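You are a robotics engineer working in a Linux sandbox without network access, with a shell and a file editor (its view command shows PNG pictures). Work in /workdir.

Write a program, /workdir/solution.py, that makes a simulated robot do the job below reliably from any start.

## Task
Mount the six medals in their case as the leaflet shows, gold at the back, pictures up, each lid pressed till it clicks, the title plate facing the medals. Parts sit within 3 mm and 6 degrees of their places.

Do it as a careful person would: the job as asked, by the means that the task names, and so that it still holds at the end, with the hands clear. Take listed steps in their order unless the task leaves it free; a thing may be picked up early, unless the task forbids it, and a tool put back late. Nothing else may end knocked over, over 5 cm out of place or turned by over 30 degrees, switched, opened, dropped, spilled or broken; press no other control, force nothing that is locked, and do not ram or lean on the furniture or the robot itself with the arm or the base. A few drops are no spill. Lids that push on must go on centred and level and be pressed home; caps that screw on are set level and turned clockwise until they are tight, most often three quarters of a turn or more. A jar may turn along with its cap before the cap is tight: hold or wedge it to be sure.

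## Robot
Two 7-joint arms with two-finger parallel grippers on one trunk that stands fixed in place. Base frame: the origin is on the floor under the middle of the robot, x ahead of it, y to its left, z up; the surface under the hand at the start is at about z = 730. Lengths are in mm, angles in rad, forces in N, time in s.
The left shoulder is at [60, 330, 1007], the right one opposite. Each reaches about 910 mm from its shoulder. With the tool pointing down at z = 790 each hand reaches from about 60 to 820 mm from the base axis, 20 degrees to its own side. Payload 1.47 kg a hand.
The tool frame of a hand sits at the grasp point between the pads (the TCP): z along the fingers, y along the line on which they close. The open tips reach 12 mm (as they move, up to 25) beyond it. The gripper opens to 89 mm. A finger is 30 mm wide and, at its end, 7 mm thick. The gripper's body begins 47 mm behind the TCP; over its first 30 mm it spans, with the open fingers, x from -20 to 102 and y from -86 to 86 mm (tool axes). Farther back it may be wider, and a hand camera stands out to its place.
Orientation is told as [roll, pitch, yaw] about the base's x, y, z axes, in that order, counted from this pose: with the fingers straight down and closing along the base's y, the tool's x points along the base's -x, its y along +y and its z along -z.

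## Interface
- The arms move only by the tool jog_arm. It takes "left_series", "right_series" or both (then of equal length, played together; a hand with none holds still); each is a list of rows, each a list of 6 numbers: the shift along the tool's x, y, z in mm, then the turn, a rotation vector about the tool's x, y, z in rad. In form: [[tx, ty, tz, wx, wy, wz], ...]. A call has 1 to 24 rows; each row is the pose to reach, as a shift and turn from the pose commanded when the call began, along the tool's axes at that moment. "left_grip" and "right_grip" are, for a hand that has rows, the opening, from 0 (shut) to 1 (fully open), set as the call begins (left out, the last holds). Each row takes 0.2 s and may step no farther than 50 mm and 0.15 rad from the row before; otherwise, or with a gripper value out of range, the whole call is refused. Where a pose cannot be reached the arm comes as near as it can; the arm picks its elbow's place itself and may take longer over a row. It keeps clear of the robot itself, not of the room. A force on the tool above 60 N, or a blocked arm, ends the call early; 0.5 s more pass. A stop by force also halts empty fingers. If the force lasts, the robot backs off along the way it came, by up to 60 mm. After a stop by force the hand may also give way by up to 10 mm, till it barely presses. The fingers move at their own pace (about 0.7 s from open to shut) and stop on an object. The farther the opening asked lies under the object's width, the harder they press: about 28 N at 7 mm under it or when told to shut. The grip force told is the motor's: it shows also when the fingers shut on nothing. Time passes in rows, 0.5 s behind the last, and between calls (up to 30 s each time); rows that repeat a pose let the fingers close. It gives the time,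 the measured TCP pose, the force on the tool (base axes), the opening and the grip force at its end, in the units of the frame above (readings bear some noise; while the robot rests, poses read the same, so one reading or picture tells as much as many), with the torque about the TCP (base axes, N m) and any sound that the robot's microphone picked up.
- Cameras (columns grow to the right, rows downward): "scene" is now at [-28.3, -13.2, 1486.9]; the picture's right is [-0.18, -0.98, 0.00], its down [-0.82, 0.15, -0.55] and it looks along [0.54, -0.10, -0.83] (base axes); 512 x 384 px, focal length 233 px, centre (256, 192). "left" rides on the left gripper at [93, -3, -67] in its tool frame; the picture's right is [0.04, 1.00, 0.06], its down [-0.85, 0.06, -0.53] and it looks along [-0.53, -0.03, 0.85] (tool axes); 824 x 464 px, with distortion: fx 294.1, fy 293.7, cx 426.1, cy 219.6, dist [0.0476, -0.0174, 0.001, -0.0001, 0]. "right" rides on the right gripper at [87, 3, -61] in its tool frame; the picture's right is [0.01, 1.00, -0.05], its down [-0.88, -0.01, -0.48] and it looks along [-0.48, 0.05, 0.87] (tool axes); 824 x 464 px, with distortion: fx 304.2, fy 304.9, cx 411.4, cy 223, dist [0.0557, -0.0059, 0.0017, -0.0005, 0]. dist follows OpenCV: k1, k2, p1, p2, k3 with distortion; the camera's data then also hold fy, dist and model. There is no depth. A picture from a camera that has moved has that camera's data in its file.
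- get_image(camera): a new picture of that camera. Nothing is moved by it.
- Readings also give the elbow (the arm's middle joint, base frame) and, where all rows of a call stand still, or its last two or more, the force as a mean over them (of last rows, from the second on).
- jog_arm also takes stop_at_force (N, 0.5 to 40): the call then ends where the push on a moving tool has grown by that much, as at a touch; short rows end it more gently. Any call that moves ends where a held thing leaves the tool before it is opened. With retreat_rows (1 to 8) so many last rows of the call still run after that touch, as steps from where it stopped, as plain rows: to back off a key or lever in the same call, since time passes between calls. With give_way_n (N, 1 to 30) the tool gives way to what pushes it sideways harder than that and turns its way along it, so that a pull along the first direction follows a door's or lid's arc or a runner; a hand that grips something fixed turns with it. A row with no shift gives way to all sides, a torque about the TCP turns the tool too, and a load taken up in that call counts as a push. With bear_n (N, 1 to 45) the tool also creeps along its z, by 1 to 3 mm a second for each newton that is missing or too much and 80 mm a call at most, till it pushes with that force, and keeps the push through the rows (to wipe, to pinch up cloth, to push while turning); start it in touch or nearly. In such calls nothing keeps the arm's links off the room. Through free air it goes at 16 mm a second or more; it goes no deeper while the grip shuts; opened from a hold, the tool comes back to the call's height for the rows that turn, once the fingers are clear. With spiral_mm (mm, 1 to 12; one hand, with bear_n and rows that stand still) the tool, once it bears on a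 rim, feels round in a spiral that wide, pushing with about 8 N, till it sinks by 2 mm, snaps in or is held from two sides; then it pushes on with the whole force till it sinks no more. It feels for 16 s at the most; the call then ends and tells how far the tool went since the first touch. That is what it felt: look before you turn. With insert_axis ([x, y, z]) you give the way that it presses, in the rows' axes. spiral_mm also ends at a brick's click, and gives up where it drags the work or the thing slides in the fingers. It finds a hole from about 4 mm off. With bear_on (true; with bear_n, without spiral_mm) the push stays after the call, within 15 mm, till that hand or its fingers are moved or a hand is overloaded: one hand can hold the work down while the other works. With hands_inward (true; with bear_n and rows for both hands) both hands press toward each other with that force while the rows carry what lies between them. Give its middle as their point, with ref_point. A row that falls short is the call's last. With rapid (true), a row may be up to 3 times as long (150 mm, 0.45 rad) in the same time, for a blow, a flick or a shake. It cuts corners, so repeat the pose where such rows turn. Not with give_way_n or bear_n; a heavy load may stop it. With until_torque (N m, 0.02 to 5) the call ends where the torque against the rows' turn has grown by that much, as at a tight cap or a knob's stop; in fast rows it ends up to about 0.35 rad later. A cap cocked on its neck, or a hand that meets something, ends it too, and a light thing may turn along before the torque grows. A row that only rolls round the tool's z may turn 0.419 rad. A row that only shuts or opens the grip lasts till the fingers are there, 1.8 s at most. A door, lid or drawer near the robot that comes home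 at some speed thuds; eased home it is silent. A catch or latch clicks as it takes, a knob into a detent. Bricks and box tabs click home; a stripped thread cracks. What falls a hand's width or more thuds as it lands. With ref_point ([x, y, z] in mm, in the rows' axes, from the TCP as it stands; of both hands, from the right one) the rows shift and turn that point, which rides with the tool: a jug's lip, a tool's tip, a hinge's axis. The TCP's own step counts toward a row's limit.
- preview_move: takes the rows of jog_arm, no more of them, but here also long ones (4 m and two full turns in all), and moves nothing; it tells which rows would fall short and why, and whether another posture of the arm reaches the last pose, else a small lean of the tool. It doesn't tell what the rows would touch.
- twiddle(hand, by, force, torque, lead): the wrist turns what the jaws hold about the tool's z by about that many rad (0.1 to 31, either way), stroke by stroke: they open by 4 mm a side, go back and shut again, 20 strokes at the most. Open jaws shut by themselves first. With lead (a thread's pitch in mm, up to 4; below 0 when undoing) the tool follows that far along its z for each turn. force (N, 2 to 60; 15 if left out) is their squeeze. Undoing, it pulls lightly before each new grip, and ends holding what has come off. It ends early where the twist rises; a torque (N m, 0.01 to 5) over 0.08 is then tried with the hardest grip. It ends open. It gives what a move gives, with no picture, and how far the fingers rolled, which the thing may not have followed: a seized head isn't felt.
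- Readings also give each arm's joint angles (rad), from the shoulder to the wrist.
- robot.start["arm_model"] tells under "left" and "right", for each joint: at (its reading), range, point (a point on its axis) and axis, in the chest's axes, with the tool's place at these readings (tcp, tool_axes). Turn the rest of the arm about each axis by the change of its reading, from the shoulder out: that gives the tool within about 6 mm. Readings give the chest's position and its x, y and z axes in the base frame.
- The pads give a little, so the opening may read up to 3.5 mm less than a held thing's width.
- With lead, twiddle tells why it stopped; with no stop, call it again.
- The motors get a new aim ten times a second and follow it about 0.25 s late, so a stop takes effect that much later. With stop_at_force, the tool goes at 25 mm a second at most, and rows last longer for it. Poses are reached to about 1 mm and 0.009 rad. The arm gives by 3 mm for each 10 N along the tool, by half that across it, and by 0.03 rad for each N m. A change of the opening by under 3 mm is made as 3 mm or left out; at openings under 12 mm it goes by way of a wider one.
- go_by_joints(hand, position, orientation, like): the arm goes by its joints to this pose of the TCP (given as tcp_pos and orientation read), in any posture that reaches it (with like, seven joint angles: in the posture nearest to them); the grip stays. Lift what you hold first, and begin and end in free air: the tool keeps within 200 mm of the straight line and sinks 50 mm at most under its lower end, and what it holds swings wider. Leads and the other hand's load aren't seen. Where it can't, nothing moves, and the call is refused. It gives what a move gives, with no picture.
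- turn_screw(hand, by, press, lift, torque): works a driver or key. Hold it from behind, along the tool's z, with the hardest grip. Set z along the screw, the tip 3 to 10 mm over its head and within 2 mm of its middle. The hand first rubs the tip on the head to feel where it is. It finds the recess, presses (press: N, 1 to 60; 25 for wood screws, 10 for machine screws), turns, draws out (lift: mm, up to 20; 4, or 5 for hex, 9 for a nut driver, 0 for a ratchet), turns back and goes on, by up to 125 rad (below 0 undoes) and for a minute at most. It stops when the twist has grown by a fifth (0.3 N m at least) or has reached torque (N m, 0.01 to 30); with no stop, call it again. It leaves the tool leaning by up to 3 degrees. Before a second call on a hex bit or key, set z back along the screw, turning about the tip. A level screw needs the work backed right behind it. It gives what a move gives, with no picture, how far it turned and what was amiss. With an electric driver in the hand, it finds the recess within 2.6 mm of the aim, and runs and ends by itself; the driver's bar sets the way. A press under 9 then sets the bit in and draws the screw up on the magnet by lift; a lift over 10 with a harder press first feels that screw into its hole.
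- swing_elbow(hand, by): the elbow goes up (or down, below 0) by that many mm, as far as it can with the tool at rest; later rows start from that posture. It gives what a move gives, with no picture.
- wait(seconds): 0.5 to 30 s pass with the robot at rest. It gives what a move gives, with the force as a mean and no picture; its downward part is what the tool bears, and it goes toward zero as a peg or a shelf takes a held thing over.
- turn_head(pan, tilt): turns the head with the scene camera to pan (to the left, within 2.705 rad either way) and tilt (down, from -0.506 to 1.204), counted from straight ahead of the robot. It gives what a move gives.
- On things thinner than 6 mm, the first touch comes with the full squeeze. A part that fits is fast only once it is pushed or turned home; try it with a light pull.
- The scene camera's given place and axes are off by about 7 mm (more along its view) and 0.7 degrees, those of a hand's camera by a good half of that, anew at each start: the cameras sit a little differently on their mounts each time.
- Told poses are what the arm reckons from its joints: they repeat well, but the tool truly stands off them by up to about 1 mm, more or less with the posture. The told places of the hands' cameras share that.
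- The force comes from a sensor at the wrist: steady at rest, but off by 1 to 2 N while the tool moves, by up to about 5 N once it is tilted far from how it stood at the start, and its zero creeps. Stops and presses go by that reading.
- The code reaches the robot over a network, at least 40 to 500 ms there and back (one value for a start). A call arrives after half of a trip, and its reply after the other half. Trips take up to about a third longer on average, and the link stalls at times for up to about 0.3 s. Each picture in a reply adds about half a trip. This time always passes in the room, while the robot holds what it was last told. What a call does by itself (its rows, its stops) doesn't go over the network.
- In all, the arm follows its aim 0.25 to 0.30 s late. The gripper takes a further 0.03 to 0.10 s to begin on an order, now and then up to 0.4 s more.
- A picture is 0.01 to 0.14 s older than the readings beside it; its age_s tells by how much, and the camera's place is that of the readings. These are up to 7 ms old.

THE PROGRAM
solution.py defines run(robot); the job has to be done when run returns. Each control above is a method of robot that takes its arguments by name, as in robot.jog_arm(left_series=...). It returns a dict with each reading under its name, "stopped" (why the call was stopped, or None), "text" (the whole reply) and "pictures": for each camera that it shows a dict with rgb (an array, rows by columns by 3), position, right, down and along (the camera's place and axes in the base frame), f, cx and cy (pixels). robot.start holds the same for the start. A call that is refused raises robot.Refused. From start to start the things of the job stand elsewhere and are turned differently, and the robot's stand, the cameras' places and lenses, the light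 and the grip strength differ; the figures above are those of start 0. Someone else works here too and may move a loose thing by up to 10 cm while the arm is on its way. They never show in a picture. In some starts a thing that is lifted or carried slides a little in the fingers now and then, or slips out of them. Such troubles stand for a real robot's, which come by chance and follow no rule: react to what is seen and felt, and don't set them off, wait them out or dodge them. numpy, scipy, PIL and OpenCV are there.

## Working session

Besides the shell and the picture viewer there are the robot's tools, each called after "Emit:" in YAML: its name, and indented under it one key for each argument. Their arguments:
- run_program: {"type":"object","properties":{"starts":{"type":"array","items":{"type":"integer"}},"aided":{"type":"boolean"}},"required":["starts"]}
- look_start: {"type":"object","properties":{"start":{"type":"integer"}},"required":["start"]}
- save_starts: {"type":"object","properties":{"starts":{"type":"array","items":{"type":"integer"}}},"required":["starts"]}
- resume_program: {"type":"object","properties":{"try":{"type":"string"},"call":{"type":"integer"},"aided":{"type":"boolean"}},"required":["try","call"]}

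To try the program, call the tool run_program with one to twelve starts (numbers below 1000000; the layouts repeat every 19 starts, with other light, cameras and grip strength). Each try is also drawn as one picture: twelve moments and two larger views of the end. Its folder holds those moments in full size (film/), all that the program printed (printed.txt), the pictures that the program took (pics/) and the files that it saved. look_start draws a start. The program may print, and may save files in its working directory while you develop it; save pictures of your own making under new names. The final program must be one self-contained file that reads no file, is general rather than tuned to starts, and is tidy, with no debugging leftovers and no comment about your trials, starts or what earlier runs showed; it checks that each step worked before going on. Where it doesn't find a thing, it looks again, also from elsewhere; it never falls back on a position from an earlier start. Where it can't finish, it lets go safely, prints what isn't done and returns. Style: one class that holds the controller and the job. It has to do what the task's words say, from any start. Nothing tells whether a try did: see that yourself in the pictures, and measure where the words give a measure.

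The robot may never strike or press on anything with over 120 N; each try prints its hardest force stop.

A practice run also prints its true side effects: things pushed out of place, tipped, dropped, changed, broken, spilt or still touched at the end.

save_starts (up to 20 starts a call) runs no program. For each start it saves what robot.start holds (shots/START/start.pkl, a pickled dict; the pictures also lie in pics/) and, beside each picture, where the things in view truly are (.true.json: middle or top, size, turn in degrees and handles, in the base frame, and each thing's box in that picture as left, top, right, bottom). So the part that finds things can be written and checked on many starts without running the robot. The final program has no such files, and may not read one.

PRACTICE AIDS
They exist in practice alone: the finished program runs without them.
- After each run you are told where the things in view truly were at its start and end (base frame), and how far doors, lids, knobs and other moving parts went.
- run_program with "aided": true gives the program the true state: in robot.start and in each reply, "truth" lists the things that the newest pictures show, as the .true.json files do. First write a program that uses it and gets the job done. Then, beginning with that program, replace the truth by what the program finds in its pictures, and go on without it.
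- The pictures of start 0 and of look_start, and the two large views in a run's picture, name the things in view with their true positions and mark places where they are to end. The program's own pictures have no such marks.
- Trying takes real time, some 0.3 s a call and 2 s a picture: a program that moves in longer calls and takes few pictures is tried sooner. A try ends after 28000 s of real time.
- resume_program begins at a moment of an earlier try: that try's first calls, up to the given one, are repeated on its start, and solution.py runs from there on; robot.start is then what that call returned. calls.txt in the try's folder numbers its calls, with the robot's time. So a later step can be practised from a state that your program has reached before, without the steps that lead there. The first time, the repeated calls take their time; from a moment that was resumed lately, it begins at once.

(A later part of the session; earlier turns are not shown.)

```bash
cd /workdir; cp dev/p1_vision.py dev/p1_v008.bak; cp dev/p2_job.py dev/p2_v008.bak; grep -v "option\|settle\|sighting\| disc \|inspect\| case \[\|  held \[\|felt\|gripped\|pick [lr]" runs/008_start7/log.txt | sed "s/\['time'.*//" | cut -c1-210; grep -m1 pressed runs/008_start7/log.txt
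```

```text
  22 calibrated left [-0.20 -5.39 -0.93 0.001 -0.004 0.010] [553.87 -6.43 761.26 -0.027 1.002 0.002 0.001] 0.13
  48 calibrated right [3.63 -3.50 -4.72 -0.002 -0.002 -0.002] [553.95 -6.46 761.74 -0.023 1.001 -0.000 -0.000] 0.10
  72   landed capsule (gold 2) [-0.41 -0.01 2.57] [0.1, 0.0, 0.4]
  75   seated? capsule (gold 2) [0.04 0.25 0.05] [0.00 0.00 0.00] 0.94
  91   landed capsule (gold 0) [-0.49 0.54 2.27] [0.2, -0.2, 0.3]
  94   seated? capsule (gold 0) [0.46 -0.43 0.16] [0.00 -0.00 0.00] 0.95
 114   landed capsule (gold 1) [-0.07 0.38 0.85] [0.4, -0.2, 0.3]
 115   landed capsule (gold 1) [-0.07 0.38 0.95] [0.1, -0.3, 0.6]
 119   landed capsule (gold 1) [0.30 -0.20 0.82] [0.4, 0.1, 0.3]
 120   landed capsule (gold 1) [0.40 -0.10 0.82] [0.0, -0.4, 0.5]
 128   landed capsule (gold 1) [-0.60 -0.31 0.82] [0.6, -0.3, 0.1]
 129   landed capsule (gold 1) [-0.60 -0.31 0.82] [0.3, -0.5, 0.3]
 133   landed capsule (gold 1) [-0.31 0.16 0.91] [-0.2, -0.6, 0.4]
 134   landed capsule (gold 1) [-0.41 0.16 0.91] [0.1, -0.6, 0.5]
 138   landed capsule (gold 1) [-0.04 0.02 1.09] [0.4, 0.0, 0.2]
 139   landed capsule (gold 1) [-0.04 0.02 1.19] [0.3, -0.5, 0.6]
 143   landed capsule (gold 1) [-0.08 -0.39 0.92] [0.5, -0.2, 0.3]
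 144   landed capsule (gold 1) [0.02 -0.29 0.92] [0.2, -0.3, 0.6]
 145 TROUBLE the part did not go into its seat
 175   landed capsule (gold 1) [-0.19 -0.04 3.41] [-0.3, 0.1, 0.1]
 178   seated? capsule (gold 1) [-0.14 0.06 0.01] [0.00 0.00 0.00] 0.95
 198   landed capsule (silver 0) [0.38 -0.09 2.49] [-0.2, 0.2, -0.4]
 201   seated? capsule (silver 0) [-0.64 0.14 -0.00] [0.00 0.00 0.00] 0.91
 217   landed capsule (silver 2) [-0.35 -0.01 3.30] [-0.3, 0.1, 0.1]
 220   seated? capsule (silver 2) [0.28 0.59 -0.29] [0.00 0.00 0.00] 0.94
 265   landed capsule (silver 1) [0.03 0.09 3.15] [0.4, -0.4, -0.3]
 268   seated? capsule (silver 1) [-0.20 -0.07 0.13] [0.00 -0.00 0.00] 0.97
 286   landed gold (gold 2) [0.20 0.05 -0.14] [-0.1, 0.0, 0.1]
 289   seated? gold (gold 2) [0.19 -0.46 -1.06] [0.02 -0.00 0.00] 0.94
 310   landed gold (gold 1) [-0.57 0.15 0.14] [-0.5, 0.2, -0.2]
 313   seated? gold (gold 1) [0.22 -0.21 -1.12] [-0.01 -0.00 -0.01] 0.92
 333   landed gold (gold 0) [-0.65 -0.11 -0.17] [-0.6, -0.2, 0.0]
 336   seated? gold (gold 0) [0.35 -0.02 -0.93] [-0.00 0.01 -0.05] 0.89
 361   landed silver (silver 2) [0.30 0.26 -0.49] [-0.6, 0.3, -0.1]
 364   seated? silver (silver 2) [0.05 -0.47 -0.81] [0.00 0.02 -0.02] 0.91
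 384   landed silver (silver 1) [-0.22 -0.23 0.60] [0.4, 0.1, -0.8]
 387   seated? silver (silver 1) [0.45 0.14 -1.03] [-0.01 0.01 -0.04] 0.91
 411   landed silver (silver 0) [-0.23 -0.16 -0.21] [0.0, 0.0, -0.3]
 414   seated? silver (silver 0) [-0.59 0.42 -0.16] [-0.02 0.01 -0.04] 0.92
 434   landed lid (gold 0) [0.77 0.07 3.51] [0.6, -0.1, -0.1]
 437   seated? lid (gold 0) [-0.32 -0.00 0.95] [0.00 -0.01 0.00] 0.90
 440   lid top 1.68 ["stopped in row 8 (right hand): the force on the tool changed by as much as was asked; the commanded pose now lies on the row's line, as far along as the tool got"]
 441       <jog_arm> ['heard: snap']
 441   pressed 15 -0.32 [-2.1, -2.3, 14.7] ['stopped', 'text', 'time', 'chest position', 'chest axes', 'head pan, tilt', 'heard', 'pictures']
 442   pressed 30 -0.78 [-4.8, -5.6, 28.8] ['stopped', 'text', 'time', 'chest position', 'chest axes', 'head pan, tilt', 'pictures']
 443   pressed 45 -1.00 [-8.9, -9.6, 44.8] ['stopped', 'text', 'time', 'chest position', 'chest axes', 'head pan, tilt', 'pictures']
 444       <jog_arm> ['stopped in row 6 (right hand): the held thing left the tool; the commanded pose is now the measured one']
 444   lifted [0.00 0.00 0.00 0.000 0.000 0.000]
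 445   seated? lid (gold 0) [-0.82 -0.65 0.34] [0.00 -0.01 0.00] 0.98
 461   landed lid (gold 1) [-0.33 -0.31 3.60] [0.4, -0.6, 0.1]
 464   seated? lid (gold 1) [0.58 0.34 0.76] [0.01 -0.01 0.00] 0.89
 467   lid top 1.69 ["stopped in row 8 (right hand): the force on the tool changed by as much as was asked; the commanded pose now lies on the row's line, as far along as the tool got"]
 468       <jog_arm> ['heard: snap']
 468   pressed 15 -0.31 [-3.6, -3.1, 14.1] ['stopped', 'text', 'time', 'chest position', 'chest axes', 'head pan, tilt', 'heard', 'pictures']
 469   pressed 30 -0.62 [-8.7, -6.5, 29.8] ['stopped', 'text', 'time', 'chest position', 'chest axes', 'head pan, tilt', 'pictures']
 470   pressed 45 -1.24 [-12.7, -10.8, 45.4] ['stopped', 'text', 'time', 'chest position', 'chest axes', 'head pan, tilt', 'pictures']
 471       <jog_arm> ['stopped in row 6 (right hand): the held thing left the tool; the commanded pose is now the measured one']
 471   lifted [0.00 0.00 0.00 0.000 0.000 0.000]
 472   seated? lid (gold 1) [0.10 -0.28 0.33] [0.00 0.00 0.00] 0.95
 492   landed lid (gold 2) [-0.76 -0.16 3.67] [0.0, -0.5, -0.1]
 495   seated? lid (gold 2) [0.65 0.35 0.51] [0.01 -0.01 0.00] 0.92
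 498   lid top 1.73 ["stopped in row 7 (right hand): the force on the tool changed by as much as was asked; the commanded pose now lies on the row's line, as far along as the tool got"]
 499       <jog_arm> ['heard: snap']
 499   pressed 15 -0.34 [-3.9, -3.5, 15.0] ['stopped', 'text', 'time', 'chest position', 'chest axes', 'head pan, tilt', 'heard', 'pictures']
 500   pressed 30 -0.39 [-8.3, -6.5, 30.1] ['stopped', 'text', 'time', 'chest position', 'chest axes', 'head pan, tilt', 'pictures']
 501       <jog_arm> ['stops so far: 1, the hardest at 61 N', 'stopped in row 8 (right hand): the force on the tool passed its limit at 61 N (the readings are from after the stop); the commanded pose is now the
 501   pressed 45 -0.03 [-2.3, -2.9, 4.3] ['stopped', 'text', 'time', 'chest position', 'chest axes', 'head pan, tilt', 'stops so far', 'stopped in row 8 (right hand)', 'pictures']
 502       <jog_arm> ['stops so far: 1, the hardest at 61 N']
 502   lifted [0.30 0.40 -0.60 0.002 -0.001 0.004]
 503   seated? lid (gold 2) [0.75 -0.69 -0.09] [0.02 0.01 0.00] 0.82
 504       <jog_arm> ['stops so far: 1, the hardest at 61 N']
 505       <jog_arm> ['stops so far: 1, the hardest at 61 N']
 506       <go_by_joints> ['stops so far: 1, the hardest at 61 N']
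 507       <jog_arm> ['stops so far: 1, the hardest at 61 N']
 509       <jog_arm> ['stops so far: 1, the hardest at 61 N']
 511       <jog_arm> ['stops so far: 1, the hardest at 61 N']
 512       <jog_arm> ['stops so far: 1, the hardest at 61 N']
 514       <jog_arm> ['stops so far: 1, the hardest at 61 N']
 515       <jog_arm> ['stops so far: 1, the hardest at 61 N']
 516       <jog_arm> ['stops so far: 1, the hardest at 61 N']
 517       <jog_arm> ['stops so far: 1, the hardest at 61 N']
 518       <jog_arm> ['stops so far: 1, the hardest at 61 N']
 519       <jog_arm> ['stops so far: 1, the hardest at 61 N']
 521       <jog_arm> ['stops so far: 1, the hardest at 61 N']
 522       <jog_arm> ['stops so far: 1, the hardest at 61 N']
 522   landed lid (silver 0) [0.04 -0.52 2.86] [-0.3, 0.0, 0.4]
 523       <jog_arm> ['stops so far: 1, the hardest at 61 N']
 524       <jog_arm> ['stops so far: 1, the hardest at 61 N']
 525   seated? lid (silver 0) [0.44 0.54 1.13] [0.00 -0.00 0.00] 0.91
 526       <jog_arm> ['stops so far: 1, the hardest at 61 N']
 527       <jog_arm> ['stops so far: 1, the hardest at 61 N']
 528       <jog_arm> ['stops so far: 1, the hardest at 61 N']
 528   lid top 1.29 ['stops so far: 1, the hardest at 61 N', "stopped in row 7 (left hand): the force on the tool changed by as much as was asked; the commanded pose now lies on the row's line, as far along as 
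 529       <jog_arm> ['heard: snap', 'stops so far: 1, the hardest at 61 N']
 529   pressed 15 -0.80 [-3.8, 2.1, 16.6] ['stopped', 'text', 'time', 'chest position', 'chest axes', 'head pan, tilt', 'heard', 'stops so far', 'pictures']
 530       <jog_arm> ['stops so far: 1, the hardest at 61 N']
 530   pressed 30 -0.90 [-7.8, 5.6, 29.6] ['stopped', 'text', 'time', 'chest position', 'chest axes', 'head pan, tilt', 'stops so far', 'pictures']
 531       <jog_arm> ['stops so far: 1, the hardest at 61 N']
 531   pressed 45 -2.19 [-12.5, 11.8, 49.2] ['stopped', 'text', 'time', 'chest position', 'chest axes', 'head pan, tilt', 'stops so far', 'pictures']
 532       <jog_arm> ['stops so far: 1, the hardest at 61 N', 'stopped in row 6 (left hand): the held thing left the tool; the commanded pose is now the measured one']
 532   lifted [0.00 0.00 0.00 0.000 0.000 0.000]
 533   seated? lid (silver 0) [-0.01 -0.91 -0.03] [0.00 -0.00 0.00] 0.94
 534       <jog_arm> ['stops so far: 1, the hardest at 61 N']
 536       <jog_arm> ['stops so far: 1, the hardest at 61 N']
 538       <jog_arm> ['stops so far: 1, the hardest at 61 N']
 539       <jog_arm> ['stops so far: 1, the hardest at 61 N']
 541       <jog_arm> ['stops so far: 1, the hardest at 61 N']
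 542       <jog_arm> ['stops so far: 1, the hardest at 61 N']
 543       <jog_arm> ['stops so far: 1, the hardest at 61 N']
 544       <jog_arm> ['stops so far: 1, the hardest at 61 N']
 545       <jog_arm> ['stops so far: 1, the hardest at 61 N']
 546       <jog_arm> ['stops so far: 1, the hardest at 61 N']
 548       <jog_arm> ['stops so far: 1, the hardest at 61 N']
 549       <jog_arm> ['stops so far: 1, the hardest at 61 N']
 550       <jog_arm> ['stops so far: 1, the hardest at 61 N']
 551       <jog_arm> ['stops so far: 1, the hardest at 61 N']
 552       <jog_arm> ['stops so far: 1, the hardest at 61 N']
 553       <jog_arm> ['stops so far: 1, the hardest at 61 N']
 553   landed lid (silver 1) [-0.10 0.34 3.81] [-0.3, 0.0, 0.5]
 554       <jog_arm> ['stops so far: 1, the hardest at 61 N']
 555       <jog_arm> ['stops so far: 1, the hardest at 61 N']
 556   seated? lid (silver 1) [-0.00 -0.37 0.53] [0.01 -0.01 0.00] 0.90
 557       <jog_arm> ['stops so far: 1, the hardest at 61 N']
 558       <jog_arm> ['stops so far: 1, the hardest at 61 N']
 559       <jog_arm> ['stops so far: 1, the hardest at 61 N']
 559   lid top 1.27 ['stops so far: 1, the hardest at 61 N', "stopped in row 8 (left hand): the force on the tool changed by as much as was asked; the commanded pose now lies on the row's line, as far along as 
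 560       <jog_arm> ['stops so far: 1, the hardest at 61 N']
 560   pressed 15 0.27 [-2.7, 1.5, 15.9] ['stopped', 'text', 'time', 'chest position', 'chest axes', 'head pan, tilt', 'stops so far', 'pictures']
 561       <jog_arm> ['heard: snap', 'stops so far: 1, the hardest at 61 N']
 561   pressed 30 -0.95 [-6.2, 5.9, 28.9] ['stopped', 'text', 'time', 'chest position', 'chest axes', 'head pan, tilt', 'heard', 'stops so far', 'pictures']
 562       <jog_arm> ['stops so far: 1, the hardest at 61 N']
 562   pressed 45 -0.53 [-13.1, 13.3, 49.2] ['stopped', 'text', 'time', 'chest position', 'chest axes', 'head pan, tilt', 'stops so far', 'pictures']
 563       <jog_arm> ['stops so far: 1, the hardest at 61 N', 'stopped in row 6 (left hand): the held thing left the tool; the commanded pose is now the measured one']
 563   lifted [0.00 0.00 0.00 0.000 0.000 0.000]
 564   seated? lid (silver 1) [-0.20 0.38 -0.03] [-0.00 -0.00 0.00] 0.96
 565       <jog_arm> ['stops so far: 1, the hardest at 61 N']
 567       <jog_arm> ['stops so far: 1, the hardest at 61 N']
 569       <jog_arm> ['stops so far: 1, the hardest at 61 N']
 570       <jog_arm> ['stops so far: 1, the hardest at 61 N']
 572       <jog_arm> ['stops so far: 1, the hardest at 61 N']
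 573       <jog_arm> ['stops so far: 1, the hardest at 61 N']
 574       <jog_arm> ['stops so far: 1, the hardest at 61 N']
 575       <jog_arm> ['stops so far: 1, the hardest at 61 N']
 576       <jog_arm> ['stops so far: 1, the hardest at 61 N']
 577       <jog_arm> ['stops so far: 1, the hardest at 61 N']
 579       <jog_arm> ['stops so far: 1, the hardest at 61 N']
 580       <jog_arm> ['stops so far: 1, the hardest at 61 N']
 581       <jog_arm> ['stops so far: 1, the hardest at 61 N']
 582       <jog_arm> ['stops so far: 1, the hardest at 61 N']
 583       <jog_arm> ['stops so far: 1, the hardest at 61 N']
 584       <jog_arm> ['stops so far: 1, the hardest at 61 N']
 584   landed lid (silver 2) [0.02 0.23 3.57] [-0.7, 0.1, 0.2]
 585       <jog_arm> ['stops so far: 1, the hardest at 61 N']
 586       <jog_arm> ['stops so far: 1, the hardest at 61 N']
 587   seated? lid (silver 2) [0.29 -0.04 0.53] [0.01 -0.01 0.00] 0.88
 588       <jog_arm> ['stops so far: 1, the hardest at 61 N']
 589       <jog_arm> ['stops so far: 1, the hardest at 61 N']
 590       <jog_arm> ['stops so far: 1, the hardest at 61 N']
 590   lid top 1.22 ['stops so far: 1, the hardest at 61 N', "stopped in row 8 (left hand): the force on the tool changed by as much as was asked; the commanded pose now lies on the row's line, as far along as 
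 591       <jog_arm> ['heard: snap', 'stops so far: 1, the hardest at 61 N']
 591   pressed 15 -0.72 [-2.9, 4.0, 14.5] ['stopped', 'text', 'time', 'chest position', 'chest axes', 'head pan, tilt', 'heard', 'stops so far', 'pictures']
 592       <jog_arm> ['stops so far: 1, the hardest at 61 N']
 592   pressed 30 -0.77 [-6.7, 7.5, 30.6] ['stopped', 'text', 'time', 'chest position', 'chest axes', 'head pan, tilt', 'stops so far', 'pictures']
 593       <jog_arm> ['stops so far: 1, the hardest at 61 N']
 593   pressed 45 -0.77 [-11.3, 12.5, 45.4] ['stopped', 'text', 'time', 'chest position', 'chest axes', 'head pan, tilt', 'stops so far', 'pictures']
 594       <jog_arm> ['stops so far: 1, the hardest at 61 N', 'stopped in row 6 (left hand): the held thing left the tool; the commanded pose is now the measured one']
 594   lifted [0.00 0.00 0.00 0.000 0.000 0.000]
 595   seated? lid (silver 2) [-0.53 -0.05 0.13] [0.00 0.00 0.00] 0.98
 596       <jog_arm> ['stops so far: 1, the hardest at 61 N']
 597       <jog_arm> ['stops so far: 1, the hardest at 61 N']
 598       <go_by_joints> ['stops so far: 1, the hardest at 61 N']
 599       <jog_arm> ['stops so far: 1, the hardest at 61 N']
 601       <jog_arm> ['stops so far: 1, the hardest at 61 N']
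 603       <jog_arm> ['stops so far: 1, the hardest at 61 N']
 605       <jog_arm> ['stops so far: 1, the hardest at 61 N']
 607       <jog_arm> ['stops so far: 1, the hardest at 61 N']
 608 plate [398.02 6.89 761.57 0.000 -0.004 -0.094] 0.80 [1.67 -0.86]
 609       <jog_arm> ['stops so far: 1, the hardest at 61 N']
 610       <go_by_joints> ['stops so far: 1, the hardest at 61 N']
 611       <jog_arm> ['stops so far: 1, the hardest at 61 N']
 612 pick plate left [398.02 6.89 787.07 1.477 0.000 0.000] [0.26 0.18 0.00 0.000 -0.003 0.000] 0.86
 613       <jog_arm> ['stops so far: 1, the hardest at 61 N']
 614       <jog_arm> ['stops so far: 1, the hardest at 61 N']
 615       <jog_arm> ['stops so far: 1, the hardest at 61 N']
 616       <jog_arm> ['stops so far: 1, the hardest at 61 N']
 617       <jog_arm> ['stops so far: 1, the hardest at 61 N']
 618       <jog_arm> ['stops so far: 1, the hardest at 61 N']
 619       <jog_arm> ['stops so far: 1, the hardest at 61 N']
 620       <jog_arm> ['stops so far: 1, the hardest at 61 N']
 621       <jog_arm> ['stops so far: 1, the hardest at 61 N']
 622   held plate [0.84 0.06 -0.00 0.000 -0.000 -0.000] 0.44
 623       <jog_arm> ['stops so far: 1, the hardest at 61 N']
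 624       <jog_arm> ['stops so far: 1, the hardest at 61 N']
 625       <jog_arm> ['stops so far: 1, the hardest at 61 N']
 626       <jog_arm> ['stops so far: 1, the hardest at 61 N']
 627       <jog_arm> ['stops so far: 1, the hardest at 61 N']
 628       <jog_arm> ['stops so far: 1, the hardest at 61 N']
 628   landed plate 0.00 [-0.58 -0.51 3.36 0.002 0.004 -0.003] [0.8, -0.2, -1.6] [-0.01, -0.13, 0.07]
 629       <jog_arm> ['stops so far: 1, the hardest at 61 N']
 629   pushed plate [-0.58 -0.01 7.26 0.000 -0.003 -0.007] [0.0, -0.1, -0.1]
 630       <jog_arm> ['stops so far: 1, the hardest at 61 N']
 631       <jog_arm> ['stops so far: 1, the hardest at 61 N']
 633       <jog_arm> ['stops so far: 1, the hardest at 61 N']
 634       <jog_arm> ['stops so far: 1, the hardest at 61 N']
 635       <go_by_joints> ['stops so far: 1, the hardest at 61 N']
 441   pressed 15 -0.32 [-2.1, -2.3, 14.7] ['stopped', 'text', 'time', 'chest position', 'chest axes', 'head pan, tilt', 'heard', 'pictures']
```

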